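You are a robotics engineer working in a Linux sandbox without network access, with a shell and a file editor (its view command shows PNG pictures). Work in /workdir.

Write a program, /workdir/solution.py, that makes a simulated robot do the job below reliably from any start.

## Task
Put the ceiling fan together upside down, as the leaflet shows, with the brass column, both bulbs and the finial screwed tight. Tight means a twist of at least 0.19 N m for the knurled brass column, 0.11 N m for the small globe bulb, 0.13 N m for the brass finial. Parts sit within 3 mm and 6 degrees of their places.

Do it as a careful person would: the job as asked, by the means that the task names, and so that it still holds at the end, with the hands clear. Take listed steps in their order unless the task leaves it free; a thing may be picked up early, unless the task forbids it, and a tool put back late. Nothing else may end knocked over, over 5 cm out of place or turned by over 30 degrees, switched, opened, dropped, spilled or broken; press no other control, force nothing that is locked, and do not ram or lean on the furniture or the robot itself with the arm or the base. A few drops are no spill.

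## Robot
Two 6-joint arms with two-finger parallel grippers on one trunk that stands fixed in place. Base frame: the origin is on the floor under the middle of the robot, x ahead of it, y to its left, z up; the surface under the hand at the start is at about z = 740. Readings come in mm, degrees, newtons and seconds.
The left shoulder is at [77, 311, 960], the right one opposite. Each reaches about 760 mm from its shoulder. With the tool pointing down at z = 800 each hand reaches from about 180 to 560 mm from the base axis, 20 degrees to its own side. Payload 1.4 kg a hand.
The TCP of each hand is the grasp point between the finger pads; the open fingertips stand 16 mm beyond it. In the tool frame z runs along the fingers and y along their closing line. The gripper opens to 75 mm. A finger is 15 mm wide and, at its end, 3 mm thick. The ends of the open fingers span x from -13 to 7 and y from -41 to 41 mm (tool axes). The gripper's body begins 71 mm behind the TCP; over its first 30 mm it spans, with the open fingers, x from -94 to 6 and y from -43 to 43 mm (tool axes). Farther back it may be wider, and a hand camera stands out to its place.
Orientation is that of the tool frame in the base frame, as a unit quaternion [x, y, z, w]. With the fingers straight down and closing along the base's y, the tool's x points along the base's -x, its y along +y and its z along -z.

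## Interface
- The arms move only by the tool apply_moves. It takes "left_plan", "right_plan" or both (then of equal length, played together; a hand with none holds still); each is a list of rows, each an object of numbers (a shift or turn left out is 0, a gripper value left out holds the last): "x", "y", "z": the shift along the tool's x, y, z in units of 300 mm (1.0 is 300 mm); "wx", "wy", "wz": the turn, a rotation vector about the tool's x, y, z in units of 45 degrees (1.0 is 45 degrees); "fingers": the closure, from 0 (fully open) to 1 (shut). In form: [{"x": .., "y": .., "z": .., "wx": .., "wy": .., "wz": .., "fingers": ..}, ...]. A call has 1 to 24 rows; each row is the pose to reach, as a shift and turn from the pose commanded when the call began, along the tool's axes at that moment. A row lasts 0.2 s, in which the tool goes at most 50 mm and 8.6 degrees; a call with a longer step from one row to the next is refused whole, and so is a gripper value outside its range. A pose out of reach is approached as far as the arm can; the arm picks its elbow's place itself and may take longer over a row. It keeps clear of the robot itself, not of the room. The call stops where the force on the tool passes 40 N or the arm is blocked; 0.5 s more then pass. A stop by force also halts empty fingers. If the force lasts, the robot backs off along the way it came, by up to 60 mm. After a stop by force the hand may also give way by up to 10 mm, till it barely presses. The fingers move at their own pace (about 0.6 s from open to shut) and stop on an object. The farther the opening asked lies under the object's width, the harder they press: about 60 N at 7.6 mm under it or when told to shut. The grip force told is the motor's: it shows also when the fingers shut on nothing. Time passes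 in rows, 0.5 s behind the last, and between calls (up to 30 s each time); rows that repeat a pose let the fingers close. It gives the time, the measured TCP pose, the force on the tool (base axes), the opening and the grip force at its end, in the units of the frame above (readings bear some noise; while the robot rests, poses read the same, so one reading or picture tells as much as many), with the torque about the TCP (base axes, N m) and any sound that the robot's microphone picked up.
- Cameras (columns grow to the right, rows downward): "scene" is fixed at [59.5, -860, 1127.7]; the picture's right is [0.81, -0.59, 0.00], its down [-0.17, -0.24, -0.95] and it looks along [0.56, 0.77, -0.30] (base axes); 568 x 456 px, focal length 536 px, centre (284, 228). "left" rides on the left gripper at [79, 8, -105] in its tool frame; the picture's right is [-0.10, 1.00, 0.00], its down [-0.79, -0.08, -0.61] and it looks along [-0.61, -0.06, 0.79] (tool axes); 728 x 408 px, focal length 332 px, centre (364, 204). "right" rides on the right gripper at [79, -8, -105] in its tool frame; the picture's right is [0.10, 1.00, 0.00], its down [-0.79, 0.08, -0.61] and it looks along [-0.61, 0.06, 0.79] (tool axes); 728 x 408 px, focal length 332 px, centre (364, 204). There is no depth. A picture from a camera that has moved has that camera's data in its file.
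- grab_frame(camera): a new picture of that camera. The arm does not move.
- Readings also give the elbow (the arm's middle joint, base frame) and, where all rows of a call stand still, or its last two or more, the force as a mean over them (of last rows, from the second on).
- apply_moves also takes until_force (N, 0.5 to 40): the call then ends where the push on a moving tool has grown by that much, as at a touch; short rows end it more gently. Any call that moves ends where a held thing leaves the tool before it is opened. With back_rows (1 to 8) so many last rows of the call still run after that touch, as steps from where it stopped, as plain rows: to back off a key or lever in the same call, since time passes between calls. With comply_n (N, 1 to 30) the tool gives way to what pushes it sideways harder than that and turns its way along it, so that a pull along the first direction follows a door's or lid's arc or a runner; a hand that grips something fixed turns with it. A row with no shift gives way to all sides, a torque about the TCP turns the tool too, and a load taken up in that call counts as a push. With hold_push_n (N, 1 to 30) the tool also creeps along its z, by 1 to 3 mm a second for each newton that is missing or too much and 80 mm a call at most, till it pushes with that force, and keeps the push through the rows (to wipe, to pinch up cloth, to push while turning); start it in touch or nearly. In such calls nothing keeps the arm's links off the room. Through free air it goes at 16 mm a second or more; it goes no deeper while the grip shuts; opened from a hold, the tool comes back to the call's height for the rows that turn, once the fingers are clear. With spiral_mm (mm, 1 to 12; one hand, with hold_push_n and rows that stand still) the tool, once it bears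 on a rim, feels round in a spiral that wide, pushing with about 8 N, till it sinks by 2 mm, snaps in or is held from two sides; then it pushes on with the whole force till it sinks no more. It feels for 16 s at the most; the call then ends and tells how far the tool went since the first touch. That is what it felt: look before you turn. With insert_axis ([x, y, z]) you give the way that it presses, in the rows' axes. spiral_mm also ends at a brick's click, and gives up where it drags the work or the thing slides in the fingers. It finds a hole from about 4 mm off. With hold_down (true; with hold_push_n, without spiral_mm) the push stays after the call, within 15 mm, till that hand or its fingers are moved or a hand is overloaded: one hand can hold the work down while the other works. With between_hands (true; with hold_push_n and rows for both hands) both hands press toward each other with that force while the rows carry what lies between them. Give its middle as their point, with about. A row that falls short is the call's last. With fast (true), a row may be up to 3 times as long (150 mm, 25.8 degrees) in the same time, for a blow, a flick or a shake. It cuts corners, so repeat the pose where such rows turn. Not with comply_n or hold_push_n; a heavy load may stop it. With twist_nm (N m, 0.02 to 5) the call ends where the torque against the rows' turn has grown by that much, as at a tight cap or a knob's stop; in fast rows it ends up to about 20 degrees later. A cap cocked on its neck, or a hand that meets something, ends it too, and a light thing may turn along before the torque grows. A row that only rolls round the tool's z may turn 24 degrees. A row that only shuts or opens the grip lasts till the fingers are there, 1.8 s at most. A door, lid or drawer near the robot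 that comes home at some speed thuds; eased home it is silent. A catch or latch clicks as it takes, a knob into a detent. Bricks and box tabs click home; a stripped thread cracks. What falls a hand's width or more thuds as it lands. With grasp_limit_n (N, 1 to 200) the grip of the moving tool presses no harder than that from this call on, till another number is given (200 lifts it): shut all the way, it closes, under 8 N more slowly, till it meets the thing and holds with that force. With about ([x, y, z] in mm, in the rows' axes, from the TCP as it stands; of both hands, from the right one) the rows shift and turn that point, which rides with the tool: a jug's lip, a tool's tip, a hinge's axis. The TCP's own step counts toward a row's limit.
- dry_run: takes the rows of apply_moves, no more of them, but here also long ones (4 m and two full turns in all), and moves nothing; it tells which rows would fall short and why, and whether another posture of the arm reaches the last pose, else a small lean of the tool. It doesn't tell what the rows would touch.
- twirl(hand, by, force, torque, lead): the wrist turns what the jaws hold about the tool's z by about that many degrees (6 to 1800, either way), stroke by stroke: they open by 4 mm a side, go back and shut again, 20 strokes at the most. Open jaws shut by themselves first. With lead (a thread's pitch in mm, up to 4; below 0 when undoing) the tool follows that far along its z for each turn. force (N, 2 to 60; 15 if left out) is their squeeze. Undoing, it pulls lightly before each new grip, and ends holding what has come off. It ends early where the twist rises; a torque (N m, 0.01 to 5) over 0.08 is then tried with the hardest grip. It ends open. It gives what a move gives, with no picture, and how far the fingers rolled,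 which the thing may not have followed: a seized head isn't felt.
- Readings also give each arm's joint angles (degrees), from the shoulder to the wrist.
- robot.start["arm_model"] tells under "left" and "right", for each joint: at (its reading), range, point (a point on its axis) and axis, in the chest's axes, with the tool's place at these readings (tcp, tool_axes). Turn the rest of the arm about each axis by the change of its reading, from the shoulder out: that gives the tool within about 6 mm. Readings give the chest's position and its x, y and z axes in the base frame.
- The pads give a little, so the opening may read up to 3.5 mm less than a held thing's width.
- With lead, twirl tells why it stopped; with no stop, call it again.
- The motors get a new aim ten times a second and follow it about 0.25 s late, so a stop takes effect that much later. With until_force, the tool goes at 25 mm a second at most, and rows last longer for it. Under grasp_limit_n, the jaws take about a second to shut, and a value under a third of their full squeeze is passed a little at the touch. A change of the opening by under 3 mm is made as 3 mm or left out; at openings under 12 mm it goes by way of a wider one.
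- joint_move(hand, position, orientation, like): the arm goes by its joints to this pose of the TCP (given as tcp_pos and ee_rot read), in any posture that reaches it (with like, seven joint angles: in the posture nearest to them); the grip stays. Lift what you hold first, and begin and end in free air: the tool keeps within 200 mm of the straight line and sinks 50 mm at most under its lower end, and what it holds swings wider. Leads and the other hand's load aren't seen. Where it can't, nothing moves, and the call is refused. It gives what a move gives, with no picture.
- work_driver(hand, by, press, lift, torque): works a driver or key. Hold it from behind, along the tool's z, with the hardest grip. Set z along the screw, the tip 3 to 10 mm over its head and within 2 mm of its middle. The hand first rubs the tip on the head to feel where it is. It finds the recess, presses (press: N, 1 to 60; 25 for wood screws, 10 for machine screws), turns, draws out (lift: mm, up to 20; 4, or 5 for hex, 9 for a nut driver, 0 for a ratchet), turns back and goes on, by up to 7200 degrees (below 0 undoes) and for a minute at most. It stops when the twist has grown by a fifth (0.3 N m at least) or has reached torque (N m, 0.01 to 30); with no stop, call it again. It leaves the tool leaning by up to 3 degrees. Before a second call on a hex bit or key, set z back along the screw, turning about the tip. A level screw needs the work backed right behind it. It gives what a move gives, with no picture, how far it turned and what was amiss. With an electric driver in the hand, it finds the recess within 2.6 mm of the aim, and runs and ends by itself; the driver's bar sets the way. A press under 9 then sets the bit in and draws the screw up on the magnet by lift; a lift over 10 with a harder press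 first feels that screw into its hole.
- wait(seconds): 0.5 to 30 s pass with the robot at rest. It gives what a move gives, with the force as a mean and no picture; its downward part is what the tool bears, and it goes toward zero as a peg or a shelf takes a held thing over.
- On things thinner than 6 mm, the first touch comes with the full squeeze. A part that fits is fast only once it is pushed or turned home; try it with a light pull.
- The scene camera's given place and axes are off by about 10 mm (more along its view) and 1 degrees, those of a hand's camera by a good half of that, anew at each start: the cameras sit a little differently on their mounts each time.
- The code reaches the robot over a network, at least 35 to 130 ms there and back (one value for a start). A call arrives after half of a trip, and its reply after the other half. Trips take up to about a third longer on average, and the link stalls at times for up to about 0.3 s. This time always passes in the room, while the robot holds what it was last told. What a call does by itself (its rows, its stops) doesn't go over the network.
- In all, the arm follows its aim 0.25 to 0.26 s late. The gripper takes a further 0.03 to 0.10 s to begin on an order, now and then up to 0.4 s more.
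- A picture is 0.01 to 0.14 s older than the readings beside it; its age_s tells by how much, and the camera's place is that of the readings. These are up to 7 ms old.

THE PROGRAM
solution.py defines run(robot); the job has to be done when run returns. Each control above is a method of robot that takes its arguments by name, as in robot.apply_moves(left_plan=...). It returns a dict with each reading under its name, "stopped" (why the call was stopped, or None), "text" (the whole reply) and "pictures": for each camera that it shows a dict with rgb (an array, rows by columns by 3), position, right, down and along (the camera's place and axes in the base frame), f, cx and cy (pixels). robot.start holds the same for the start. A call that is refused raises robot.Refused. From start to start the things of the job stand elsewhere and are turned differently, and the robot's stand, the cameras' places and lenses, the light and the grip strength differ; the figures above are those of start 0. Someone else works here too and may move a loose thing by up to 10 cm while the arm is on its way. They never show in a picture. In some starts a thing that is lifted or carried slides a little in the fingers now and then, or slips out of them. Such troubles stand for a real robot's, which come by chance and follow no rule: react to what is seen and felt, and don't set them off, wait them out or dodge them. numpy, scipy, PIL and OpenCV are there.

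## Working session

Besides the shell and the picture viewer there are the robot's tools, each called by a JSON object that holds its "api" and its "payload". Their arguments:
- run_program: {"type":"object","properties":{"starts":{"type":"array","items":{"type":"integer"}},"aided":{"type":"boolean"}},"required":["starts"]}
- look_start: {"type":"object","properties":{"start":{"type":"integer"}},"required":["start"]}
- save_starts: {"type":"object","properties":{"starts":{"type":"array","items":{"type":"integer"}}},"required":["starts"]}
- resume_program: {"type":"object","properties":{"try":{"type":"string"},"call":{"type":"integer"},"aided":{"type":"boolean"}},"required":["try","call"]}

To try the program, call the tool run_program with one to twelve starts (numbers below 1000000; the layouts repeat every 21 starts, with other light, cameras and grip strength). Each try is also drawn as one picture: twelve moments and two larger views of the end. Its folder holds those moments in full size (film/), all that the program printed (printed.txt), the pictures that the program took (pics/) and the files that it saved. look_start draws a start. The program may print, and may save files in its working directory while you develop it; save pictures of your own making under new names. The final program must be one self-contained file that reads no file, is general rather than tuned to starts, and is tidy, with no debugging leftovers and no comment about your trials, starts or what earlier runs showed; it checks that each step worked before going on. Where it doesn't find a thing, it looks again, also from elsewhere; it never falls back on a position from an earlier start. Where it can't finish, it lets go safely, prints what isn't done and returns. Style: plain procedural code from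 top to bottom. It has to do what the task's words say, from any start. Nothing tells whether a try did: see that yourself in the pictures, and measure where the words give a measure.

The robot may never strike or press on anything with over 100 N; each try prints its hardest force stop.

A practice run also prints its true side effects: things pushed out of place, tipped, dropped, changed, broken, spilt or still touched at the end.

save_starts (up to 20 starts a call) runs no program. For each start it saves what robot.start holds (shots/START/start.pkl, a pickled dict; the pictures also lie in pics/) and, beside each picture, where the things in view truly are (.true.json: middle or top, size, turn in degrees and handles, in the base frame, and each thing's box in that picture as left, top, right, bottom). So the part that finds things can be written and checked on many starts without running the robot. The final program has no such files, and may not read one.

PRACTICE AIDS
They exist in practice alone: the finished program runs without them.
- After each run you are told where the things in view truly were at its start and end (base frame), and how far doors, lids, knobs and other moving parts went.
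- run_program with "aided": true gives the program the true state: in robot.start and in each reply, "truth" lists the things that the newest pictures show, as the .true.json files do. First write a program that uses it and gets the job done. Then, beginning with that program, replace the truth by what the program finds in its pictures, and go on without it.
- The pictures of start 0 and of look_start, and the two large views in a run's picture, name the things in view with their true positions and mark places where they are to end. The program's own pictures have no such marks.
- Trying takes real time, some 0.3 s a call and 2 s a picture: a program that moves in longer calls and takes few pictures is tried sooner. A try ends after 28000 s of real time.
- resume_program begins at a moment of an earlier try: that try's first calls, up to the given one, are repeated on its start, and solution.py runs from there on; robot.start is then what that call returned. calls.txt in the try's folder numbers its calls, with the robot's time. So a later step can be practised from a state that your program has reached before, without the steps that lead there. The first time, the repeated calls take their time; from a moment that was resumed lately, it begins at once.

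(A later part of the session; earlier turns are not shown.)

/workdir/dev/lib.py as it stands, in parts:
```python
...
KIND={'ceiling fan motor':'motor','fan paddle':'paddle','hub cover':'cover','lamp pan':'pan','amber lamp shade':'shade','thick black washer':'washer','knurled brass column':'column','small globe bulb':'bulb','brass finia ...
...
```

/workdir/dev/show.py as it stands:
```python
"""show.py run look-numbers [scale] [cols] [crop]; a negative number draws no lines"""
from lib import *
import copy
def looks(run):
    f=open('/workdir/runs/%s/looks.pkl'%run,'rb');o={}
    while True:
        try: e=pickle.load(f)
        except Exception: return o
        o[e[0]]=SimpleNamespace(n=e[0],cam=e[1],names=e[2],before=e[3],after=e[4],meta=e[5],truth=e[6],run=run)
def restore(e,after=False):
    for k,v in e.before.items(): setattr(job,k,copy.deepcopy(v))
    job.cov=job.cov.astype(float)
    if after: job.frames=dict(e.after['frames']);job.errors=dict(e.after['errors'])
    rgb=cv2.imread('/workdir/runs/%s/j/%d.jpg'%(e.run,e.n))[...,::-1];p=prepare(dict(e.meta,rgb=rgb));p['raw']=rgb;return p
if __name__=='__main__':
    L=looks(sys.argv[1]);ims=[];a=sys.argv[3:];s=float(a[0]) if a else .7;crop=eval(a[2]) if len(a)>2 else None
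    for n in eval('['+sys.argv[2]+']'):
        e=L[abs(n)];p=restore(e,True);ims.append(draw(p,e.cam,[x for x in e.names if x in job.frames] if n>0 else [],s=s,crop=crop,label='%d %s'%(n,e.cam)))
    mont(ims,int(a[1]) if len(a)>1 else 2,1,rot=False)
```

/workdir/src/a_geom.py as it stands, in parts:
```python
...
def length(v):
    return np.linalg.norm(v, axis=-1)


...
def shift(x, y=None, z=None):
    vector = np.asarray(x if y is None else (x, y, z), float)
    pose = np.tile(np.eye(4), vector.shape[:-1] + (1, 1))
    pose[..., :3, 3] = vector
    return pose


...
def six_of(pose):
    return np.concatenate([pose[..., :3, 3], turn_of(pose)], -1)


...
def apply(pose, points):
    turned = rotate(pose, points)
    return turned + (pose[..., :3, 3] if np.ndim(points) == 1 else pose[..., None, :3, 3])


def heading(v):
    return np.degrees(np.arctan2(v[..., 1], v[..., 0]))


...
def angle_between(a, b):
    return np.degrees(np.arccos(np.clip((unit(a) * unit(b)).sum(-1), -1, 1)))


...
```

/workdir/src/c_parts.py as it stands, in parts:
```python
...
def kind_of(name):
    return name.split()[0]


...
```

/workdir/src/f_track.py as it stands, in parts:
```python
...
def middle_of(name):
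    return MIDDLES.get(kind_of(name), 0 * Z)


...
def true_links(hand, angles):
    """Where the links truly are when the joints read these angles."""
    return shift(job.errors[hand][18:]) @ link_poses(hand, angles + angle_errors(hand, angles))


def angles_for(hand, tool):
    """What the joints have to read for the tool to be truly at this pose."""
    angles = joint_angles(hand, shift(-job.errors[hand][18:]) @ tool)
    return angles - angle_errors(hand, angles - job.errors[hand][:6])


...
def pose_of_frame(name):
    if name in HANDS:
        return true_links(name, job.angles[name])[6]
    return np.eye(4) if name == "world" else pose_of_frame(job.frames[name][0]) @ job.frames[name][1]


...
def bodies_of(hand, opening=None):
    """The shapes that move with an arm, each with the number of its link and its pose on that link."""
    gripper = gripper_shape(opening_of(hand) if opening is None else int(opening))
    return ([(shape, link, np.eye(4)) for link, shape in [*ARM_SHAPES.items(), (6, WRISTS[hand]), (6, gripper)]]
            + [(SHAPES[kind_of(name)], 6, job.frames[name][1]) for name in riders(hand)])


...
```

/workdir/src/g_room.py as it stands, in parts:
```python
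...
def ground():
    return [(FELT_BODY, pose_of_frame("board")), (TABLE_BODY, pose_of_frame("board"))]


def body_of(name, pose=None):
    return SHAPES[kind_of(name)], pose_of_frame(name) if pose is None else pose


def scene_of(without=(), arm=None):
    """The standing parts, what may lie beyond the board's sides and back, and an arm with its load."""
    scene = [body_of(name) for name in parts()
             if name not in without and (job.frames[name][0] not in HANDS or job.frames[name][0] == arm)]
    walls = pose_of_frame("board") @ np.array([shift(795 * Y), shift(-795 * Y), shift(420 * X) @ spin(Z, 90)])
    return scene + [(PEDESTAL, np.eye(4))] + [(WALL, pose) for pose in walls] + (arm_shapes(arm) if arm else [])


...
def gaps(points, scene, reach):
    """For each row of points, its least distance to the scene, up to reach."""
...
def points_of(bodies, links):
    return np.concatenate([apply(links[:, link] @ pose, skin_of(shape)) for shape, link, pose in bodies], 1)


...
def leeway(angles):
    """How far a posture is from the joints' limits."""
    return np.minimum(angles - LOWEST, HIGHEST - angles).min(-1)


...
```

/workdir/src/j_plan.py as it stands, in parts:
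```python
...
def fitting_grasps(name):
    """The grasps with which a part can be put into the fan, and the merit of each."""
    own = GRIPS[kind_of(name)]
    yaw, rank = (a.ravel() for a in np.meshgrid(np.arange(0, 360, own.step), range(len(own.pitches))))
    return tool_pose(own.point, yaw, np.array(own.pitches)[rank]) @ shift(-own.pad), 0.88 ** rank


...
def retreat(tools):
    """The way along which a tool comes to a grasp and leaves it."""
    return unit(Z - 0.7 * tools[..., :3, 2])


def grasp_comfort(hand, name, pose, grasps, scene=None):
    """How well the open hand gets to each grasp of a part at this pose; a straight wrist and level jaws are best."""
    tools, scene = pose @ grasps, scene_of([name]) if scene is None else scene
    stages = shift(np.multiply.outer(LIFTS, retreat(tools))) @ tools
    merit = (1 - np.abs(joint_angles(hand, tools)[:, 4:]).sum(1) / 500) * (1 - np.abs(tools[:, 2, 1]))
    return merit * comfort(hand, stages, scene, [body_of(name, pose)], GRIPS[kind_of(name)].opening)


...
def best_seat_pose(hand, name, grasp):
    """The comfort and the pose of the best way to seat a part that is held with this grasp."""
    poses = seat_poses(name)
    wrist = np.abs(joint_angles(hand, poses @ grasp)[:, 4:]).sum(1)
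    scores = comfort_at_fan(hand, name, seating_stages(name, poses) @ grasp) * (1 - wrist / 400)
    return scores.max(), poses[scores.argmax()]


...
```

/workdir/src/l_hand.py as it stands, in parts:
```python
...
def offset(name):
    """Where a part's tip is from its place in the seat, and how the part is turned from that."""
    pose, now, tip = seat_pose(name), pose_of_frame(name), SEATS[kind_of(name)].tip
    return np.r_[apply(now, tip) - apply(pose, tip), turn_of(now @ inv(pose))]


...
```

```bash
cd /workdir/dev && cat > tru.py <<'E'
"""tru.py run looks name: truth and estimate"""
from show import *
L=looks(sys.argv[1]);name=sys.argv[3]
for n in eval(sys.argv[2]):
    e=L[n];restore(e,True)
    if name not in job.frames: print(n,'unknown',[(t['centre'],t['yaw'],t['tilt']) for t in e.truth if KIND.get(t['name'])==kind_of(name)]);continue
    P=pose_of_frame(name);c=apply(P,[123.7,0,-4.5] if kind_of(name)=='paddle' else middle_of(name))
    T=[t for t in e.truth if KIND.get(t['name'])==kind_of(name)];t=min(T,key=lambda t:length(c-t['centre'])) if T else None
    print(n,e.cam[0],'%.1f'%job.reply['t'],job.frames[name][0],'est',c.round(1),'yaw %.0f tilt %.1f'%(heading(P[:3,0]),angle_between(P[:3,2],Z)),'true',t and (t['centre'],t['yaw'],t['tilt']),offset(name).round(1) if name in job.seats else '')
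E
python tru.py 017_start65 "range(41,62)" "paddle 2"; for s in 63 66 67 74 79; do echo == $s; grep -E "= (lower|let_go)|put_in" ../runs/017_start$s/trace.txt | cut -c1-130 | head -14; done
```

```text
41 r 196.2 board est [ 497.6 -380.   764.6] yaw 0 tilt 6.8 true ([507.0, -375.0, 764.0], 0.0, 3) [-108.4 -322.4  -52.8    4.4    6.    89.4]
42 r 200.0 right est [ 493.9 -379.3  801.9] yaw 1 tilt 9.7 true ([505.0, -374.0, 803.0], 0.0, 3) [-112.  -322.3   -8.8    6.9    8.3   89.6]
43 r 205.5 right est [ 479.7 -188.4  883.6] yaw -91 tilt 10.9 true ([486.0, -181.0, 877.0], -90.0, 6) [ -0.4 -11.2  28.9 -10.8   0.4  -1.4]
44 l 211.6 right est [ 479.9 -188.4  883.8] yaw -91 tilt 10.9 true ([486.0, -180.0, 877.0], -90.0, 6) [ -0.1 -11.2  29.2 -10.8   0.3  -1.5]
45 r 214.8 right est [ 492.8 -179.6  864.6] yaw -89 tilt 2.5 true ([499.0, -170.0, 858.0], -88.0, 7) [ 9.3  3.3 35.9  1.5 -2.6  0.7]
46 l 214.8 right est [ 492.8 -179.6  864.6] yaw -89 tilt 2.5 true ([499.0, -170.0, 858.0], -88.0, 7) [ 9.3  3.3 35.9  1.5 -2.6  0.7]
47 r 218.0 right est [ 483.4 -184.7  855.6] yaw -89 tilt 0.4 true ([490.0, -176.0, 849.0], -89.0, 5) [ 0.9 -2.3 24.2  0.2 -0.2 -0. ]
48 l 218.0 right est [ 483.4 -184.7  855.6] yaw -89 tilt 0.4 true ([490.0, -176.0, 849.0], -89.0, 5) [ 0.9 -2.3 24.2  0.2 -0.2 -0. ]
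49 r 235.1 right est [ 481.6 -183.2  846.8] yaw -89 tilt 1.6 true ([488.0, -174.0, 840.0], -89.0, 6) [-1.3 -0.7 16.3  0.6  0.9  0. ]
50 l 235.1 right est [ 481.6 -183.2  846.8] yaw -89 tilt 1.6 true ([488.0, -174.0, 840.0], -89.0, 6) [-1.3 -0.7 16.3  0.6  0.9  0. ]
51 r 239.7 right est [ 483.6 -184.3  837.7] yaw -90 tilt 0.4 true ([490.0, -176.0, 831.0], -89.0, 5) [ 1.5 -2.1  5.7 -0.1 -0.2 -0.1]
52 l 239.7 right est [ 483.6 -184.3  837.7] yaw -90 tilt 0.4 true ([490.0, -176.0, 832.0], -89.0, 5) [ 1.5 -2.1  5.7 -0.1 -0.2 -0.1]
53 r 242.1 right est [ 483.7 -184.3  837.7] yaw -89 tilt 0.3 true ([490.0, -176.0, 832.0], -89.0, 5) [ 1.5 -2.1  5.6 -0.1 -0.3 -0.1]
54 l 242.1 right est [ 483.7 -184.3  837.7] yaw -89 tilt 0.3 true ([490.0, -176.0, 832.0], -89.0, 5) [ 1.5 -2.1  5.6 -0.1 -0.3 -0.1]
55 r 244.4 right est [ 484.  -184.7  837.7] yaw -89 tilt 0.3 true ([490.0, -176.0, 832.0], -89.0, 5) [ 1.8 -2.6  5.3 -0.2 -0.4 -0.1]
56 l 244.4 right est [ 484.  -184.7  837.7] yaw -89 tilt 0.3 true ([490.0, -176.0, 832.0], -89.0, 5) [ 1.8 -2.6  5.3 -0.2 -0.4 -0.1]
57 r 246.8 right est [ 483.9 -184.6  837.1] yaw -89 tilt 0.3 true ([490.0, -176.0, 831.0], -89.0, 5) [ 1.8 -2.4  4.9 -0.1 -0.7 -0.1]
58 l 246.8 right est [ 483.9 -184.6  837.1] yaw -89 tilt 0.3 true ([490.0, -176.0, 832.0], -89.0, 5) [ 1.8 -2.4  4.9 -0.1 -0.7 -0.1]
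59 r 252.9 right est [ 469.5 -342.9  792.2] yaw -71 tilt 11.0 true ([475.0, -334.0, 786.0], -71.0, 14) [ -55.5 -167.8  -31.     2.2   10.4   19. ]
60 r 261.3 board est [ 467.1 -346.7  762.8] yaw -71 tilt 8.8 true ([474.0, -338.0, 759.0], -71.0, 12) [ -55.1 -173.3  -78.6   -5.6    6.1   17.8]
61 r 264.2 board est [ 467.3 -346.4  760.4] yaw -71 tilt 10.9 true ([474.0, -338.0, 759.0], -71.0, 12) [ -56.3 -173.8  -82.7   -6.8    7.9   18.2]
== 63
 260.1 > put_in paddle 2
 307.6  = lower [-0.5 2.7 0.9 1.4 0.4 -0.1] F[-0.9 -0.5 8] M[0.18 0.1 0.02] o17.4 g60
 312.4  = let_go [-0.9 2.4 1.3 1.9 0.5 0.2] F[0.4 -0.6 -0.1] M[-0.01 0.03 -0.02] o29.4 g0 motor[493 -11 835] y-129 t0 paddle[498 5
 488.9 > put_in paddle 1
 539.8  = lower [0.2 2 0.9 0.7 0.3 -0.1] F[0.8 -0.4 2] M[0.07 0.07 0.02] o17.4 g60
 544.7  = let_go [-0.7 2.3 1.3 1.9 0.7 0.2] F[1.5 0.6 0] M[-0.01 0.01 0.01] o29.4 g0 motor[492 -9 835] y-42 t0 paddle[498 521 754]
 635.2 > put_in paddle 3
 677.1  = lower [0.4 -1 0.6 -0.5 0.2 -0.1] F[1.7 0.3 2.5] M[-0.07 -0.03 -0.03] o17.4 g60
 681.9  = let_go [0.9 -1.6 1 -2.2 -1 0.1] F[1.5 -0.2 -0.2] M[0.01 -0.02 0] o29.4 g0 motor[491 -12 835] y-54 t0 paddle[498 521 754]
 850.0 > put_in paddle 4
 884.3 > put_in paddle 4
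 884.3  FAILED in put_in : the paddle 4 is out of reach
 888.5 > put_in paddle 4
 888.5  FAILED in put_in : the paddle 4 is out of reach
== 66
 195.3 > put_in paddle 2
 247.5  = lower [-0.7 2.3 0.8 1.1 0.5 -0.1] F[-0.3 -0.6 2.5] M[0.14 -0.04 0.03] o17.6 g60
 251.9  = let_go [-0.8 2.3 1.1 1.9 0.5 0.3] F[-0.5 0.3 -0.3] M[0.02 -0.02 0.03] o29.2 g0 motor[499 -5 835] y49 t0 paddle[504 404 7
 397.9 > put_in paddle 1
 439.7  = lower [-0.3 1.6 0.8 0.4 0.1 -0.1] F[-0.5 0.2 0.9] M[0.08 -0.01 -0.06] o17.6 g60
 444.3  = let_go [-0.5 2.2 1.3 1.9 0.6 0.1] F[1.9 1.1 0.9] M[-0.02 0.02 0] o29.2 g0 motor[492 -6 835] y139 t0 paddle[504 404 764] 
 473.2 > put_in paddle 3
 525.8  = lower [-0.4 -0.7 0.3 -0.5 0.2 0.1] F[1.9 0.2 1.8] M[-0.09 -0.02 0] o17.6 g60
 530.7  = let_go [0.4 -1.5 1 -2.2 -1.5 -0.1] F[0.3 -1 0.4] M[-0.02 0 -0.01] o29.2 g0 motor[493 -1 835] y132 t0 paddle[504 404 764]
 557.7 > put_in paddle 4
 619.1  = lower [1.7 0.9 -0.3 0.5 -0.8 0] F[-0.4 -1.1 2.1] M[0.06 -0.07 0.03] o17.6 g60
 624.0  = let_go [1.2 1.5 0.7 1.7 -1 0.2] F[1.1 -1.6 0.3] M[0.02 -0.02 0.04] o29.2 g0 motor[492 -7 835] y162 t0 paddle[337 -86 828
 728.2 > put_in cover
 786.0  = lower [0.2 -0.5 0.7 -0.4 -0.4 0] F[-0.5 0.5 0] M[0.07 0.05 0.04] o52.6 g53
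== 67
 172.2 > put_in paddle 2
 215.1  = lower [-0.1 1.4 0.9 0.7 0.3 -0.1] F[-0.4 0.1 0.3] M[0.09 0.06 0] o17.4 g54
 219.8  = let_go [-1 2.4 1.3 1.9 0.5 0.2] F[1 1.5 -0.6] M[0 -0.01 0.01] o29.4 g0 motor[493 -19 835] y-130 t0 paddle[533 498 753] y
 328.4 > put_in paddle 1
 371.0  = lower [-0.6 1.5 0.9 0.3 0.6 -0.1] F[1.1 -0.5 4.5] M[0.09 -0.02 -0.01] o17.4 g54
 375.8  = let_go [-0.6 2.4 1.3 2 0.4 0.1] F[0.6 -0.5 0.1] M[0.04 0.01 -0.03] o29.4 g0 motor[492 -14 835] y-42 t0 paddle[533 498 75
 448.2 > put_in paddle 3
 500.4  = lower [-0.1 -1.5 0.7 -0.8 0.6 0.1] F[1 0.8 4.4] M[-0.1 -0.03 -0.01] o17.4 g54
 505.0  = let_go [0 -1.7 1 -2.2 -0.3 -0.1] F[3 -1.4 0.6] M[0 0 -0.01] o29.4 g0 motor[492 -11 835] y-53 t0 paddle[533 498 753] y-7 
 536.0 > put_in paddle 4
 536.0  FAILED in put_in : the paddle 4 is out of reach
 541.0 > put_in paddle 4
 541.0  FAILED in put_in : the paddle 4 is out of reach
 543.7 > put_in paddle 4
== 74
 195.3 > put_in paddle 2
 219.1 > put_in paddle 2
 268.4  = lower [-0.4 1.7 0.7 0.6 0.3 0] F[0.9 -0.3 1.8] M[0.08 0.01 0.04] o17.4 g60
 273.0  = let_go [-0.4 2.1 1.1 1.8 0.5 0.2] F[0.8 0 -0.1] M[-0.03 0.03 -0.03] o29.4 g0 motor[489 -1 835] y-129 t0 paddle[507 400 7
 367.9 > put_in paddle 1
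 413.9  = lower [-0.7 1.6 1 0.5 0.5 0.1] F[0.6 1.4 2.2] M[0.11 -0.02 0.05] o17.4 g60
 418.5  = let_go [-0.7 2.1 1.3 1.9 0.5 0.1] F[3.3 1.8 0.9] M[-0.04 0.03 0.03] o29.4 g0 motor[490 -12 835] y-40 t0 paddle[507 400 7
 488.4 > put_in paddle 3
 539.5  = lower [-0.8 -1.5 0.6 -1 0.6 -0.1] F[2.8 0 4.6] M[-0.1 0.03 -0.04] o17.4 g60
 544.6  = let_go [-0.2 -1.7 1.1 -2.4 -0.4 -0.2] F[0.7 0.1 -0.1] M[-0.01 0.02 -0.03] o29.4 g0 motor[483 -4 835] y-55 t0 paddle[507 
 574.4 > put_in paddle 4
 627.3  = lower [1.1 0.4 1 0.3 -0.4 0.1] F[-0.6 0.2 2.3] M[0.13 -0.05 0.05] o17.4 g60
 632.3  = let_go [1.8 0.4 0 0.4 -1.8 0.2] F[0.6 -1.8 0.3] M[0 0.02 -0.02] o29.4 g0 motor[490 5 835] y-17 t0 paddle[337 -76 828] y-
 662.0 > put_in cover
== 79
 209.4 > put_in paddle 2
 254.7  = lower [0 1.4 0.8 0.4 -0.2 -0.1] F[0.1 0.5 1.5] M[0.09 0.04 0.03] o17.4 g49
 259.4  = let_go [-0.3 2.2 1.6 1.8 -0.3 0.1] F[2.5 0.5 -0.5] M[0.02 -0.02 0] o29.2 g0 motor[489 -4 835] y145 t0 paddle[507 400 764
 334.2 > put_in paddle 1
 380.0  = lower [-0.6 1.4 0.9 0.5 0.4 0] F[-1.2 0.7 1.2] M[0.09 -0.05 0.02] o17.4 g50
 384.9  = let_go [-0.3 2.3 1.4 1.9 0 0.2] F[1.1 0.5 -0.2] M[-0.03 -0.02 0.02] o29.2 g0 motor[491 -15 835] y-132 t0 paddle[507 400 
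 459.8 > put_in paddle 3
 502.6  = lower [-0.5 -1.3 0.5 -0.8 0.4 0.1] F[2.1 -0.4 3.4] M[-0.1 0.01 -0.02] o17.4 g50
 508.0  = let_go [0.3 -2.6 0.7 -2 -0.1 0] F[-0.7 -0.4 0.8] M[0.01 0.04 0.01] o29.6 g0 motor[488 -8 835] y-141 t0 paddle[507 400 76
 535.5 > put_in paddle 4
 595.2  = lower [1.1 0.3 0.3 0 -0.5 0.2] F[-0.6 0.3 1] M[0.04 -0.08 0.02] o17.4 g50
 600.5  = let_go [1.3 1.4 0.6 1.5 -1.1 0.4] F[1.3 -1.5 1.1] M[0.01 0 -0.01] o29.6 g0 motor[492 -8 835] y-113 t0 paddle[331 -72 828
 635.7 > put_in cover
 692.8  = lower [0.7 0.2 0.5 0.1 0.1 0] F[-4.3 -1.1 3] M[-0.15 -0.04 -0.02] o54.4 g50
```

```bash
cd /workdir/dev && python tru.py 017_start67 "[5,10,20,60,100,120,130,131,132,133]" "paddle 4"; tail -22 ../runs/017_start67/trace.txt | cut -c1-220; awk '$1+0>=835 && $1+0<=1010' ../runs/017_start63/trace.txt | grep -v settle | cut -c1-200; cat ../src/i_find.py
```

```text
5 r 24.9 board est [589.3 494.3 750.5] yaw -4 tilt 23.0 true ([533.0, 498.0, 753.0], -7.0, 22) 
10 l 46.4 board est [588.3 492.4 749.1] yaw -4 tilt 23.3 true ([533.0, 498.0, 753.0], -7.0, 22) 
20 r 92.2 board est [586.7 493.1 749.1] yaw -4 tilt 23.3 true ([533.0, 498.0, 753.0], -7.0, 22) 
60 r 252.7 board est [524.9 499.4 757.5] yaw -7 tilt 23.1 true ([533.0, 498.0, 753.0], -7.0, 22) 
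100 l 431.4 board est [526.3 501.1 755.3] yaw -7 tilt 22.9 true ([533.0, 498.0, 753.0], -7.0, 22) 
120 r 502.0 board est [526.1 501.  755.5] yaw -7 tilt 22.8 true ([533.0, 498.0, 753.0], -7.0, 22) 
130 l 536.0 board est [526.3 501.1 755.3] yaw -7 tilt 22.7 true ([533.0, 498.0, 753.0], -7.0, 22) [-36.7 506.6 -69.4 -23.3  -1.6 -31.7]
131 r 541.0 board est [526.3 501.1 755.3] yaw -7 tilt 22.7 true ([533.0, 498.0, 753.0], -7.0, 22) [-36.9 506.6 -69.4 -23.3  -1.6 -31.8]
132 l 541.0 board est [526.4 501.2 755.2] yaw -7 tilt 22.7 true ([533.0, 498.0, 753.0], -7.0, 22) [-36.8 506.7 -69.4 -23.3  -1.6 -31.7]
133 r 543.7 board est [526.4 501.2 755.2] yaw -7 tilt 22.7 true ([533.0, 498.0, 753.0], -7.0, 22) [-36.8 506.7 -69.4 -23.3  -1.6 -31.8]
 543.7 > clear_hands 
 543.7  #134 L motor 323/0.59; board 280/0.62; shade 13/0.83; pan 95/0.69; column 53/0.78; P1 117/0.65; P2 98/0.59; P3 222/0.72; P4 193/0.61; B2 18/0.45
 543.7 #135 R motor 382/0.57; board 317/0.61; shade 17/0.83; pan 115/0.61; cover 71/0.73; P1 170/0.71; P2 122/0.71; P3 31/0.64; finial 27/0.44; B1 33/0.65; B2 19/0.35
 543.7 > shove [475 27 749 0 0 165]
 543.7  = miss_of_motor [-9.5 1.1] 3.8 motor[490 23 835] y-19 t0
 543.7 > put_in paddle 4
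 543.7  = best_fitting_grasp 0.00 None 
 543.7  = plan_move paddle 4 None -> 
 543.7  FAILED in put_in : the paddle 4 is out of reach
 543.7 > clear_hands 
 543.7  #136 L motor 323/0.59; board 280/0.62; shade 13/0.83; pan 95/0.69; column 53/0.79; P1 117/0.64; P2 98/0.59; P3 222/0.72; P4 193/0.61; B2 18/0.44
 543.7 #137 R motor 382/0.57; board 317/0.61; shade 17/0.83; pan 115/0.60; cover 71/0.73; P1 170/0.72; P2 122/0.71; P3 31/0.64; finial 27/0.44; B1 33/0.65; B2 19/0.35
 543.7 > shove [475 27 749 0 0 165]
 543.7  = miss_of_motor [-9.5 1.1] 3.8 motor[490 23 835] y-19 t0
 543.7 > put_in paddle 4
 543.7  = best_fitting_grasp 0.00 None 
 543.7  = plan_move paddle 4 None -> 
 543.7  FAILED in put_in : the paddle 4 is out of reach
 543.7 > clear_hands 
 543.7  #138 L motor 324/0.59; board 280/0.62; shade 13/0.84; pan 95/0.68; column 53/0.79; P1 117/0.64; P2 98/0.60; P3 222/0.73; P4 193/0.61; B2 18/0.45
 543.7 #139 R motor 382/0.56; board 317/0.62; shade 17/0.83; pan 115/0.60; cover 71/0.72; P1 170/0.72; P2 122/0.71; P3 31/0.63; finial 27/0.44; B1 33/0.66; B2 19/0.34
 543.7 END ['paddle 2', 'paddle 1', 'paddle 3'] cpu 75 real 2497
 837.6  #200 R motor 350/0.51[3.1 0.6 -3.9]; board 100/0.55[1 -0.1 0.2]; P2 212/0.64[0.2 0.8 0]; P1 52/0.83; P3 157/0.71
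 837.6  = miss_of_motor [-12.1 4] 3.6 motor[496 21 836] y-24 t1
 841.7  #201 R motor 348/0.53[2.4 -0.2 -5]; board 103/0.56; P2 213/0.64; P1 53/0.84; P3 157/0.71
 841.7  = miss_of_motor [-12.8 4.3] 3.8 motor[496 21 836] y-24 t1
 846.1  #202 R motor 341/0.54[1.2 -0.8 -3.6]; board 94/0.54; P2 212/0.64; P1 53/0.85; P3 157/0.70
 846.1  = miss_of_motor [-5.3 0.8] 2.0 motor[489 24 835] y-22 t0
 850.0  #203 R motor 209/0.59[-1.3 -0.1 -1]; board 63/0.54; pan 142/0.63; cover 58/0.56; column 38/0.56; P2 226/0.74; P3 198/0.66; P4 121/0.49; finial 20/0.53; B2 8/0.80
 850.0  = miss_of_motor [-6.5 2.2] 2.1 motor[489 24 835] y-22 t0
 850.0 > put_in paddle 4
 850.0  = best_fitting_grasp 0.03 left [400 588 780 -51 -171 19]
 850.0  > take left paddle 4 [22 0 14 0 174 0]
 859.7   #204 L motor 82/0.47; board 167/0.56; pan 14/0.90; P3 125/0.47; P4 184/0.67[-0.1 1.2 -3.6]; B2 21/0.44
 859.7   FAILED in take : the paddle 4 lies otherwise than it seemed
 859.7 > clear_hands 
 863.9  #205 L motor 359/0.51[-0.1 -1.4 -0.3]; board 287/0.54; shade 19/0.72; pan 88/0.61; cover 63/0.69; column 65/0.73; P1 103/0.47; P2 90/0.44; P3 234/0.64; P4 245/0.54[-1.9 -2 2.8]; finial 14/0.50
 863.9 #206 R motor 382/0.57[0.3 0.8 -0.2]; board 286/0.59; shade 40/0.78[-0.3 -0.7 0]; pan 83/0.63; cover 31/0.78; P1 185/0.73; P2 127/0.69; P3 25/0.37; washer 36/0.81; B1 33/0.60
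 863.9 > shove [472 36 749 0 0 75]
 863.9  = miss_of_motor [-6.5 2.4] 6.1 motor[489 24 835] y-22 t0
 870.4  #207 L motor 265/0.57; board 167/0.44; shade 59/0.60; P1 213/0.53; P2 213/0.61
 872.9  #208 L motor 310/0.52; board 165/0.43; P2 186/0.56; P1 202/0.60; P3 30/0.51; motor 311/0.51
 875.2  #209 L motor 352/0.47; board 172/0.45; P2 173/0.55; P1 184/0.58; P3 45/0.49; motor 348/0.47
 876.8  = close_on F[-0.9 -0.2 0.1] M[0.03 -0.19 -0.1] o12.0 g60 [82.6 -0.3 93.2 -101.3 -101.4 40.9] motor[489 24 835] y-22 t0
 876.8  = miss_of_motor [-6.1 2.1] 6.0 motor[489 24 835] y-22 t0
 880.3  #210 L motor 318/0.43[-0.8 -0.7 -3.4]; board 179/0.48; P2 179/0.52; P1 189/0.59; P3 47/0.47
 880.3  = miss_of_motor [-5.1 -3.2] -0.8 motor[487 31 835] y-15 t0
 884.3  #211 L motor 249/0.55; board 181/0.50; shade 74/0.68; pan 26/0.64[-0.1 -0.7 -0.6]; P1 212/0.56; P2 211/0.62
 884.3  = miss_of_motor [-4.6 -3.9] -0.8 motor[487 30 835] y-15 t0
 884.3 > put_in paddle 4
 884.3  = best_fitting_grasp 0.02 left [400 589 781 48 166 -23]
 884.3  = plan_move paddle 4 None -> 
 884.3  FAILED in put_in : the paddle 4 is out of reach
 884.3 > clear_hands 
 888.5  #212 L motor 334/0.50; board 307/0.54; shade 13/0.69; pan 87/0.62; cover 69/0.65; column 66/0.72; P1 100/0.55; P2 77/0.50; P3 231/0.60; P4 245/0.54; finial 14/0.49; B2 31/0.39
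 888.5 #213 R motor 372/0.61; board 285/0.59; shade 40/0.79; pan 73/0.61; cover 24/0.79; P1 178/0.76; P2 119/0.69; P3 19/0.37; washer 36/0.82; B1 33/0.62
 888.5 > shove [472 36 749 0 0 75]
 888.5  = miss_of_motor [-4.9 -3.8] -0.8 motor[487 30 835] y-15 t0
 888.5 > put_in paddle 4
 888.5  = best_fitting_grasp 0.02 left [400 588 780 48 166 -22]
 888.5  = plan_move paddle 4 None -> 
 888.5  FAILED in put_in : the paddle 4 is out of reach
 888.5 > clear_hands 
 888.5  #214 L motor 336/0.49; board 310/0.53; shade 13/0.71; pan 87/0.62; cover 69/0.65; column 65/0.73; P1 100/0.55; P2 77/0.50; P3 231/0.61; P4 245/0.54; finial 14/0.50; B2 31/0.40
 888.5 #215 R motor 372/0.61; board 285/0.59; shade 40/0.79; pan 73/0.60; cover 24/0.80; P1 178/0.75; P2 119/0.70; P3 19/0.38; washer 36/0.83; B1 33/0.62
 888.5 > shove [472 36 749 0 0 75]
 888.5  = miss_of_motor [-5 -3.7] -0.8 motor[487 30 835] y-15 t0
 888.5 > put_in paddle 4
 888.5  = best_fitting_grasp 0.02 left [400 588 780 48 166 -22]
 888.5  > take left paddle 4 [22 0 13 0 167 0]
 895.9   #216 L motor 173/0.51[-0.1 1.4 -0.3]; board 164/0.55; pan 57/0.78; cover 9/0.79; column 9/0.88; P1 16/0.32; P2 10/0.38; P3 133/0.45; P4 184/0.67; B2 28/0.43
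 898.3   #217 L motor 138/0.55[-0.7 0.2 -0.6]; board 164/0.54; P2 8/0.27; P1 15/0.27; P3 98/0.49; P4 160/0.62[0.5 0.7 0.7]
 900.5   #218 L motor 123/0.60; board 144/0.55; P3 74/0.50; P4 145/0.64
 901.9   = close_on F[-1.8 -1.6 0.1] M[0.06 0.02 -0.03] o17.2 g60 [24.5 0 9 0 -167.1 -0.2] motor[487 30 835] y-15 t0 paddle[498 521 754] y-35 t11 paddle[400 181 828] y120 t2 paddle[637 118 828] y30 t2
 904.0  #219 L motor 190/0.53[0.5 1.2 0.2]; board 160/0.55; P2 14/0.26; P1 20/0.40; P3 126/0.49; P4 86/0.49
 912.4  #220 L motor 72/0.44[-1.1 0 -0.1]; board 128/0.50; P3 10/0.51; P4 85/0.57
 918.1  #221 R motor 295/0.50[1 -0.2 0.4]; board 21/0.56; P2 59/0.77; P1 115/0.71; P3 70/0.66; P4 180/0.68[0.8 -0.3 -0.1]
 918.1  > enter left paddle 4 [434 13 838 -2 1 -149]
 920.8   #222 L motor 96/0.41; board 125/0.45; P4 84/0.57
 920.8   #223 R motor 298/0.51; board 20/0.60; P2 58/0.80; P1 116/0.70; P3 64/0.62; P4 192/0.61
 920.8   = look_twice [5.9 -3.6 31.4 -0.5 -2.2 0] F[-0.1 -0.3 -0.1] M[0.07 -0.1 0.04] o17.2 g60
 924.1   #224 L motor 86/0.40; board 132/0.44; P4 84/0.62
 924.1   #225 R motor 297/0.51; board 21/0.60; P2 59/0.78; P1 116/0.64; P3 64/0.64; P4 186/0.61
 924.1   = look_twice [3 -2 29.3 -0.8 -0.9 -0.1] F[1 0.5 -0.5] M[0.06 -0.05 -0.02] o17.2 g60
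 948.7   = line_up [4.1 -3.3 32.5 -1 -1.2 -0.2] F[-1.1 0.8 -1.3] M[0.03 -0.11 -0.01] o17.2 g59
 951.1   = sink [-0.5 0.7 12.2 0.7 0.9 0] F[-0.5 0.3 -0.4] M[0.06 -0.09 0.03] o17.2 g60
 951.1   #226 L motor 63/0.33; board 122/0.46[-0.6 0 0.8]; P4 61/0.65
 951.1   #227 R motor 283/0.52; board 21/0.58; P2 60/0.82; P1 130/0.59; P3 41/0.55; P4 173/0.62[-0.4 -1.2 0.2]
 951.1   = look_twice [0.5 0.9 11.3 0.7 0.8 0] F[-0.5 0.3 -0.4] M[0.06 -0.09 0.03] o17.2 g60
 954.2  #228 L motor 53/0.34; board 118/0.45; P3 12/0.68; P4 28/0.74
 954.2  #229 R motor 269/0.52; board 21/0.58; P2 60/0.82; P1 132/0.57; P3 29/0.51; P4 160/0.61
 954.2  = look_twice [1 1 -0.3 -0.1 -0.2 0] F[-1.5 0.2 -1.8] M[0.06 -0.1 0] o17.2 g60
 954.2  = lower [1 1 -0.3 -0.1 -0.2 0] F[-1.5 0.2 -1.8] M[0.06 -0.1 0] o17.2 g60
 956.0  #230 R motor 270/0.52; board 21/0.57; P2 61/0.81; P1 132/0.57; P3 29/0.43; P4 142/0.64[-0.6 -2.5 1.1]
 956.0  #231 L motor 53/0.37; board 118/0.45; P3 12/0.69; P4 69/0.73[1.3 0.1 -0.3]
 959.1  #232 R motor 273/0.52; board 21/0.59; P2 61/0.82; P1 135/0.58; P3 31/0.47; P4 157/0.64
 959.1  #233 L motor 66/0.52; board 111/0.43; P3 12/0.66; P4 147/0.58
 959.1  = make_sure [1.6 1.3 0.3 1.7 -0.9 0] paddle[337 -57 828] y-150 t2 paddle[400 181 828] y120 t2 paddle[637 118 828] y30 t2 paddle[574 -120 828] y-60 t2
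 959.1  = let_go [1.6 1.3 0.3 1.7 -0.9 0] F[0.3 -0.7 0.2] M[-0.01 0 0] o29.2 g0 motor[487 30 835] y-15 t0 paddle[337 -57 828] y-150 t2 paddle[400 181 828] y120 t2 paddle[637 118 828] y30 t2 paddle[574
 959.1 = plan_move finial left -> [524 393 763 -78 63 78]
 959.1 > take left finial [-9 -1 12 -125 -6 -124]
 972.0  #234 L board 105/0.47; pan 127/0.77[-0.1 0.8 1.2]; cover 79/0.55; column 64/0.51; P3 28/0.67; finial 45/0.71; B2 60/0.56
 974.5  #235 L board 82/0.42; finial 46/0.70
 976.5  #236 L board 56/0.42; finial 44/0.78[0.3 -0.8 0]
 978.3  #237 L board 56/0.47; finial 44/0.82
 980.2  #238 L board 57/0.46; finial 44/0.77
 982.0  = close_on F[0.6 0.3 -0.1] M[0 -0.03 0.03] o22.8 g36 [-11.9 0 9.8 125.4 6.1 123.5] motor[487 30 835] y-15 t0 finial[533 379 761] y10 t90
 984.3 #239 L board 105/0.46; P3 24/0.77; finial 26/0.79[-0.5 -0.2 0.8]
 984.3 > lay_down left finial [524 393 763 -78 63 78]
 986.7  #240 L board 105/0.43; P3 31/0.69; finial 26/0.81
 994.6  #241 L board 72/0.46; finial 44/0.76[-0.8 -0.9 -0.4]
 997.2 #242 L board 105/0.44; pan 145/0.75; cover 65/0.51; column 84/0.54; P3 40/0.67; finial 47/0.71; B2 61/0.59
 997.2 = plan_move finial left -> [524 393 763 -78 63 78]
 997.2 > take left finial [-9 -1 12 -124 -6 -125]
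1001.0  #243 L board 106/0.46[0.8 0 -0.1]; pan 180/0.72[0 0.7 0.6]; cover 50/0.55; column 91/0.45; P3 29/0.72; finial 48/0.70; B2 59/0.59
1003.3  #244 L board 84/0.45; finial 46/0.70
1005.4  #245 L board 61/0.39; finial 44/0.75[-0.5 -1.4 0]
1007.2  #246 L board 61/0.45; finial 45/0.82
1009.0  #247 L board 56/0.45; finial 45/0.75


# ---------------------------------------------------------------- finding the parts
# Tints are brightness, red over green and green over blue, as logarithms against the felt's. Each kind of part
# has a spot with the tints that it may show there, and ways to rest, each with the headings to try.

TINTS = dict(felt=(0, 0, 0), shadow=(-0.5, 0.04, 0.03), white=(0.12, -0.07, -0.13), black=(-1.1, -0.06, -0.14),
             red=(-0.5, 0.16, -0.14), amber=(0.1, 0.17, 0.36), brass=(-0.55, 0.26, 1.0))
SPOTS = dict(motor=(130 * Z, "black"), pan=(3 * Z + 28 * X, "white"), cover=(10 * Z - 42 * X, "white"),
             shade=(50 * Z, "amber"), column=(28 * Z, "brass"), paddle=(170 * X, "red white"),
             washer=(6 * Z - 10 * X, "black"), bulb=(38.6 * Z, "white"), finial=(9 * Z, "brass"))
RESTS = dict(motor=[(np.eye(4), range(0, 90, 15))], pan=[(np.eye(4), range(0, 180, 20))],
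             cover=[(np.eye(4), [0])], shade=[(np.eye(4), [0])], washer=[(np.eye(4), [0])],
             column=[(np.eye(4), [0]), (shift(12.05 * Z) @ spin(Y, 90) @ shift(-28 * Z), range(0, 360, 15))],
             bulb=[(shift(16 * Z) @ spin(Y, 74) @ shift(-38.6 * Z), range(0, 360, 20))],
             finial=[(np.eye(4), [0]), (shift(12 * Z) @ spin(Y, 90) @ shift(-9 * Z), range(0, 360, 20))],
             paddle=[(shift(5 * Z) @ spin(Y, 4) @ spin(X, -11) @ shift(-170 * X), range(0, 360, 5))])
STANDS = [shift(-200.3, y, 24.4) @ spin(Y, 3) for y in (-450, -325, 325, 450)]
NAMES = ["motor", "shade", "pan", "cover", "column", "paddle 1", "paddle 2", "paddle 3", "paddle 4",
         "washer", "finial", "bulb 1", "bulb 2"]


def grid(half_x, half_y, step):
    x, y = np.meshgrid(np.arange(-half_x, half_x + 1, step), np.arange(-half_y, half_y + 1, step))
    return np.c_[x.ravel(), y.ravel(), np.zeros(x.size)]


def tints_at(picture, points, blinds):
    """The tints at these points in the camera's frame, and which of the points are in plain view."""
    pixels = project(picture, points)
    shown = inside(picture, pixels) & (points[:, 2] > 25)
    for shape, pose, margin in blinds:
        shown[shown] = ~hidden(apply(inv(pose), points[shown]), inv(pose)[:3, 3], shape, margin)
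    columns, rows = np.round(pixels * shown[:, None]).astype(int).T
    return np.log(picture["rgb"][rows, columns] + 4) @ [[0.5, 1, 0], [0.5, -1, 1], [0, 0, -1]], shown


def resting_place(name, pose):
    """A part's place on the board. On the felt its height and tilt are known; over the edge or beside it, less so."""
    extent = np.abs(apply(pose, skin_of(SHAPES[kind_of(name)]))).max(0)
    if name == "motor":
        return "board", pose, [30, 30, 0.2, 0.1, 0.1, 8]
    if kind_of(name) == "paddle":
        return "board", pose, [6, 6, 5, 6, 6, 4]
    if extent[0] > 241 or extent[1] > 516:
        return "board", shift(-4 * Z) @ pose, [6, 6, 4, 14, 14, 10]
    tilt = 0.2 if pose[2, 2] > 0.999 else 1.5
    return "board", pose, [6, 6, 0.3, tilt, tilt, 10]


def unclaimed(name, spots):
    """Which spots on the board may be a paddle's own: those of no other one, and at first only on its stand's side."""
    free = (spots[:, 1] * STANDS[int(name[-1]) - 1][1, 3] > 0) | (name in job.last_seen)
    for other, stand in zip(ORDER, STANDS):
        pose = inv(pose_of_frame("board")) @ pose_of_frame(other) if other in job.frames else stand
        free &= (other == name) | (length((spots - apply(pose, SPOTS["paddle"][0]))[:, :2]) > 50)
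    return free


def likely_poses(picture, camera, name):
    """Resting poses on the board at which the picture shows the tint and the lines of a part, the best first."""
    back = inv(pose_of_frame(camera + " camera"))
    board = back @ pose_of_frame("board")
    blinds = [(shape, back @ pose, margin + 3) for shape, pose, margin in blinds_for(camera, name)]
    tints, shown = tints_at(picture, apply(board, grid(230, 500, 20)), blinds)
    if shown.sum() < 10:
        return []
    palette = np.median(tints[shown], 0) + np.array(list(TINTS.values()))
    (spot, own), found = SPOTS[kind_of(name)], []
    for rest, headings in RESTS[kind_of(name)]:
        points = grid(252, 620, 4) - 24 * X + Z * apply(rest, spot)[2]
        seen, height = apply(board, points), inv(board)[2, 3]
        tints, shown = tints_at(picture, seen * height / max(height - points[0, 2], 1), blinds)
        nearest = np.array(list(TINTS))[length((tints[:, None] - palette) * [0.25, 1, 1]).argmin(1)]
        points = points[shown & np.isin(nearest, own.split()) & (length(seen) < 650)]
        points = points[unclaimed(name, points)] if kind_of(name) == "paddle" else points
        tiles = np.unique(points // 90, axis=0, return_inverse=True)[1].ravel()
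        for tile in np.flatnonzero(np.bincount(tiles) > 2):
            for turned in spin(Z, list(headings)) @ rest:
                poses = shift(points[tiles == tile] - apply(turned, spot)) @ turned
                lines = visible_lines(picture, SHAPES[kind_of(name)], board @ poses[len(poses) // 2], [])
                if lines["weights"].sum() > 8:
                    some = {key: values[::1 + len(values) // 50] for key, values in lines.items()}
                    scores = (overlap(picture, some, board @ poses, 2.5) - 0.3) * np.sqrt(lines["weights"].sum())
                    found.append((scores.max(), poses[scores.argmax()]))
    return [pose for _, pose in sorted(found, key=lambda pair: -pair[0])[:10]]


def plain_amount(name):
    """How much of a part's lines has to be in view to tell whether it is there."""
    return 16 if WEIGHTS.get(kind_of(name), 20) < 0.5 else 40


def hunt(picture, camera, name):
    """Searches a picture for a part whose place is not known. A paddle is sought in its stand first.

    A part that was lost over its seat may also be in it.
    """
    if kind_of(name) == "paddle":
        attach(name, "board", STANDS[int(name[-1]) - 1], [1.5, 1.5, 1, 2, 1.5, 2])
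        seen = fit(picture, camera, name)
        if seen.share > 0.4 and seen.amount > 50:
            return sight(picture, camera, name)
        del job.frames[name]
        if seen.amount < 50:
            return seen
    places = [resting_place(name, pose) for pose in likely_poses(picture, camera, name)]
    if name in job.seats and name in job.last_seen:
        carrier, pose = job.seats[name]
        if length((job.last_seen[name] - apply(pose_of_frame(carrier) @ pose, middle_of(name)))[:2]) < 25:
            places.append((carrier, shift(2 * Z) @ pose, SEATS[kind_of(name)].play + [0, 0, 3, 0, 0, 0]))
    if places:
        seen = try_places(picture, camera, name, places)
        if seen.share > 0.42 and seen.amount > plain_amount(name):
            return sight(picture, camera, name)
        del job.frames[name]
        return seen
```

```bash
cd /workdir/dev && cat > a2.py <<'E'
from show import *
for run,n in (('017_start67',130),('017_start63',211)):
    e=looks(run)[n];restore(e,True);name='paddle 4';P=pose_of_frame(name)
    print(run,'board',six_of(pose_of_frame('board')).round(1),'paddle',six_of(P).round(1),six_of(inv(pose_of_frame('board'))@P).round(1),'errs',job.errors['left'][:6].round(1))
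    grasps,merit=fitting_grasps(name);hand='left'
    tools=P@grasps;st=shift(np.multiply.outer(LIFTS,retreat(tools)))@tools;A=angles_for(hand,st)
    c=grasp_comfort(hand,name,P,grasps)
    for k in range(len(grasps)):
        links=true_links(hand,A[0,k][None]);pts=points_of(bodies_of(hand,38)[1:5],links).astype(np.float32);tips=length(pts[0]-links[0,6,:3,3])<19+18
        close=[body_of(name)]+ground();scene=scene_of([name])
        print(k,'c %.2f'%c[k],A[0,k].round(0),leeway(A[:,k]).round(0),'tips close %.1f own %.1f scene %.1f rest %.1f'%(gaps(pts[:,tips],close,9)[0],gaps(pts[:,tips],close[:1],9)[0],gaps(pts[:,tips],scene,20)[0],gaps(pts[:,~tips],scene+close,30)[0]),'seat %.2f'%best_seat_pose(hand,name,grasps[k])[0])
E
python a2.py; sed -n 1,60p ../src/c_parts.py; python show.py 017_start67 "100,130" 0.9 2;cp ../v/m.png ../v/m1.png; python show.py 017_start63 "216,218" 0.9 2
```

```text
017_start67 board [580.3 -46.1 749.   -0.    0.8   0.2] paddle [404.2 517.6 766.4 -22.3   4.5  -6.1] [-174.2  564.3   15.1  -22.2    3.7   -6.5] errs [-0.3 -0.   0.3 -0.1 -2.   4.3]
0 c 0.00 [ 30.  88.  13. 104.  10.  37.] [-16. -19. -22.] tips close -5.8 own -5.8 scene 20.0 rest -3.4 seat 0.58
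1 c 0.00 [  43.   51.   84.   56.   23. -136.] [-18. -17. -16.] tips close 9.0 own 9.0 scene 20.0 rest 11.0 seat 0.00
2 c 0.00 [ 30.  89.  13. 106.   8.  36.] [-18. -21. -24.] tips close -4.5 own -4.5 scene 20.0 rest -4.4 seat 0.52
3 c 0.00 [  44.   49.   89.   50.   26. -136.] [-18. -17. -16.] tips close 9.0 own 9.0 scene 20.0 rest 10.9 seat 0.00
4 c 0.00 [ 31.  87.  13. 102.  12.  37.] [-14. -16. -19.] tips close -1.4 own -1.4 scene 20.0 rest 1.6 seat 0.72
5 c 0.00 [  42.   53.   79.   61.   20. -136.] [-18. -17. -17.] tips close 9.0 own 9.0 scene 20.0 rest 11.1 seat 0.00
6 c 0.00 [ 29.  89.  13. 108.   6.  36.] [-20. -23. -26.] tips close 0.3 own 0.3 scene 20.0 rest -4.5 seat 0.70
7 c 0.00 [  45.   48.   93.   45.   29. -136.] [-18. -17. -16.] tips close 9.0 own 9.0 scene 20.0 rest 10.8 seat 0.00
8 c 0.00 [ 32.  86.  13. 100.  15.  37.] [-12. -14. -17.] tips close 4.4 own 4.4 scene 20.0 rest 7.0 seat 0.72
9 c 0.00 [  41.   55.   74.   66.   18. -136.] [-18. -18. -17.] tips close 9.0 own 9.0 scene 20.0 rest 11.1 seat 0.00
10 c 0.00 [33. 84. 18. 95. 17. 37.] [ -7. -12. -15.] tips close 9.0 own 9.0 scene 20.0 rest 12.7 seat 0.66
11 c 0.00 [  40.   58.   68.   72.   15. -136.] [-18. -18. -18.] tips close 9.0 own 9.0 scene 20.0 rest 12.7 seat 0.00
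12 c 0.00 [35. 70. 44. 78. 21. 37.] [10.  5. -3.] tips close 9.0 own 9.0 scene 20.0 rest 15.5 seat 0.34
13 c 0.00 [  38.   63.   58.   80.   11. -137.] [-19. -19. -18.] tips close 9.0 own 9.0 scene 20.0 rest 15.5 seat 0.00
14 c 0.46 [36. 62. 59. 66. 25. 37.] [22. 17. 11.] tips close 9.0 own 9.0 scene 20.0 rest 18.6 seat 0.00
15 c 0.00 [  37.   70.   44.   92.    7. -138.] [-20. -20. -22.] tips close 9.0 own 9.0 scene 20.0 rest 18.6 seat 0.58
16 c 0.53 [38. 56. 70. 56. 29. 37.] [32. 28. 22.] tips close 9.0 own 9.0 scene 20.0 rest 21.2 seat 0.00
17 c 0.00 [  35.   86.   13.  112.    3. -139.] [-24. -26. -30.] tips close 8.9 own 8.9 scene 20.0 rest 19.5 seat 0.79
017_start63 board [575.2  10.2 749.    0.1   1.2   0.7] paddle [379.6 598.6 769.1 -11.4   7.  -33.4] [-188.8  590.8   15.5  -11.     5.8  -34.2] errs [-0.4  0.   0.3  1.2 -3.5  2.3]
0 c 0.00 [32. 86. 14. 97. -5. 63.] [ -9. -11. -14.] tips close 9.0 own 9.0 scene 20.0 rest 10.9 seat 0.58
1 c 0.24 [  49.   59.   64.   66.   14. -101.] [17. 18. 12.] tips close 9.0 own 9.0 scene 20.0 rest 6.1 seat 0.00
2 c 0.00 [31. 87. 14. 98. -8. 61.] [-10. -12. -16.] tips close 5.5 own 5.5 scene 20.0 rest 6.1 seat 0.53
3 c 0.08 [ 50.  59.  66.  64.  18. -99.] [19. 19. 14.] tips close 9.0 own 9.0 scene 20.0 rest 3.3 seat 0.00
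4 c 0.00 [33. 77. 30. 87. -2. 64.] [  1. -10. -13.] tips close 9.0 own 9.0 scene 20.0 rest 11.1 seat 0.73
5 c 0.38 [  48.   60.   62.   67.   10. -102.] [16. 16. 10.] tips close 9.0 own 9.0 scene 20.0 rest 10.0 seat 0.00
6 c 0.00 [ 30.  88.  14.  99. -11.  60.] [-11. -14. -17.] tips close 0.9 own 0.9 scene 20.0 rest 1.3 seat 0.71
7 c 0.00 [ 52.  59.  68.  62.  21. -98.] [20. 20. 16.] tips close 9.0 own 9.0 scene 20.0 rest 1.6 seat 0.00
8 c 0.00 [34. 73. 37. 83.  2. 65.] [  5.  -1. -12.] tips close 9.0 own 9.0 scene 20.0 rest 11.1 seat 0.74
9 c 0.33 [  46.   61.   60.   69.    7. -103.] [15. 14.  8.] tips close 9.0 own 9.0 scene 20.0 rest 11.1 seat 0.00
10 c 0.00 [36. 70. 42. 79.  5. 67.] [ 9.  3. -6.] tips close 9.0 own 9.0 scene 20.0 rest 12.7 seat 0.74
11 c 0.22 [  45.   62.   58.   72.    3. -105.] [13. 12.  5.] tips close 9.0 own 9.0 scene 20.0 rest 12.7 seat 0.00
12 c 0.01 [38. 67. 48. 75. 10. 68.] [13.  8.  1.] tips close 9.0 own 9.0 scene 20.0 rest 15.5 seat 0.48
13 c 0.00 [  43.   64.   54.   76.   -2. -107.] [11.  8.  1.] tips close 9.0 own 9.0 scene 20.0 rest 15.5 seat 0.00
14 c 0.30 [40. 63. 54. 70. 16. 70.] [18. 13.  7.] tips close 9.0 own 9.0 scene 20.0 rest 16.6 seat 0.14
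15 c 0.00 [  40.   67.   48.   81.   -8. -109.] [ 7.  2. -6.] tips close 9.0 own 9.0 scene 20.0 rest 18.6 seat 0.58
16 c 0.31 [42. 61. 58. 67. 23. 72.] [21. 17. 11.] tips close 9.0 own 9.0 scene 20.0 rest 8.1 seat 0.00
17 c 0.00 [  38.   71.   40.   87.  -14. -112.] [  1.  -6. -19.] tips close 9.0 own 9.0 scene 20.0 rest 21.3 seat 0.77


# ---------------------------------------------------------------- the parts and the hands
# A round part has its origin at the middle of its lower end, as it sits in the fan.

TABLE, FELT = 740.0, 749.0
SOCKET_AT, SOCKET_TOP, COLLAR_TOP, SPINDLE_TOP, STUD_TOP = 52.0, 85.5, 100.6, 160.0, 172.0
LAMP_AT, LAMP_TOP = 47.1, 24.9
DOWEL = np.array([-190.0, 45, 0])


def motor_shape():
    socket = join(block(-13.7, 13.7, 12.7, 61.9, SOCKET_TOP, tone=-1), outline(rectangle(-9.2, 9.2, 7.8, SOCKET_TOP)))
    return join(bulk(lathe([(66.5, 0), (86.2, 20), (86.2, 43), (70.1, 61.9)])),
                circle(86.2, 29, (1, 0), step=6), circle(86.2, 36.7, (1, 0), step=6),
                circle(70.1, 61.9, step=5), cylinder(20, 61.9, COLLAR_TOP),
                *[moved(socket, spin(Z, angle) @ shift(SOCKET_AT * X)) for angle in (45, 135, 225, 315)],
                block(-5.87, 5.87, 5.87, COLLAR_TOP, 157.6, tone=-1),
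                lathe([(4.4, SPINDLE_TOP), (4.4, STUD_TOP)], sharp=(1,)))


def paddle_shape():
    """Its origin is where the peg leaves the bar, which runs along x."""
    root = 10.7 * toward(np.array([180, 210, 240, 270])) + [63.3, -23.7, 0]
    tip = 34.6 * toward(np.array([270, 292, 315, 338, 360])) + [222.5, -10, 0]
    half = np.vstack([root, tip])
    rim = np.vstack([half, half[::-1] * [1, -1, 1]])
    blade = moved(prism(rim - 3.8 * Z, rim, step=5, sides=False), shift(-0.85 * Z) @ spin(X, 11.6))
    bar = prism(rectangle(-9.6, 126.6, 8.6, 0), rectangle(-9.2, 126.2, 8.2, 12.3))
    return join(bar, block(-8, 8, 6.5, -20, 0), blade)


def pan_shape():
    lamp = join(cylinder(10.2, 3, LAMP_TOP, tone=-1), circle(7.4, LAMP_TOP))
    return join(bulk(cylinder(83.3, 0, 3)), circle(83.3, 11.2, (1, 0), (0, 1), step=5), circle(83.3, 0, (1, 0), step=5),
                block(-16, 16, 16, 3, 25.9), outline(rectangle(-6.1, 6.1, 6.1, 25.9)),
                moved(lamp, shift(LAMP_AT * Y)), moved(lamp, shift(-LAMP_AT * Y)))


def bulb_shape():
    globe = 16 * toward(np.arange(-30, 91, 10))[:, :2] + [0, 38.6]
    body = join(lathe([(5.3, 1), (5.3, 11)], sharp=(0,)), bulk(lathe([(5.3, 11), (6.9, 18.3)])),
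                lathe([(6.9, 18.3), globe[0]]), bulk(lathe(globe)))
    return dict(body, balls=[(38.6 * Z, 16)])


def board_shape():
    """The felt board, with the stands and blocks on it; its origin is at the middle of its top."""
    stand = block(-13.9, 13.9, 12.5, 0, 24.4)
    rest = join(block(-14.8, 14.8, 14.8, 0, 15.8), circle(6.6, 15.8))
    return join(block(-245, 245, 520, -9, 0, step=12, solid=False),
                *[moved(stand, shift(-200.3, y, 0)) for y in (-450, -325, 325, 450)],
                moved(rest, shift(-40, -170, 0)), moved(rest, shift(0, -235, 0)),
                moved(bulk(cylinder(4, 0, 8)), shift(DOWEL)))


SHAPES = dict(
    board=board_shape(), motor=motor_shape(), paddle=paddle_shape(), pan=pan_shape(), bulb=bulb_shape(),
    cover=join(lathe([(67.9, 0), (67.9, 2.8), (28.4, 10.8)], step=4), circle(67.9, 2.8, step=5),
               cylinder(27, 10.8, 33.8), circle(9.5, 33.8)),
```

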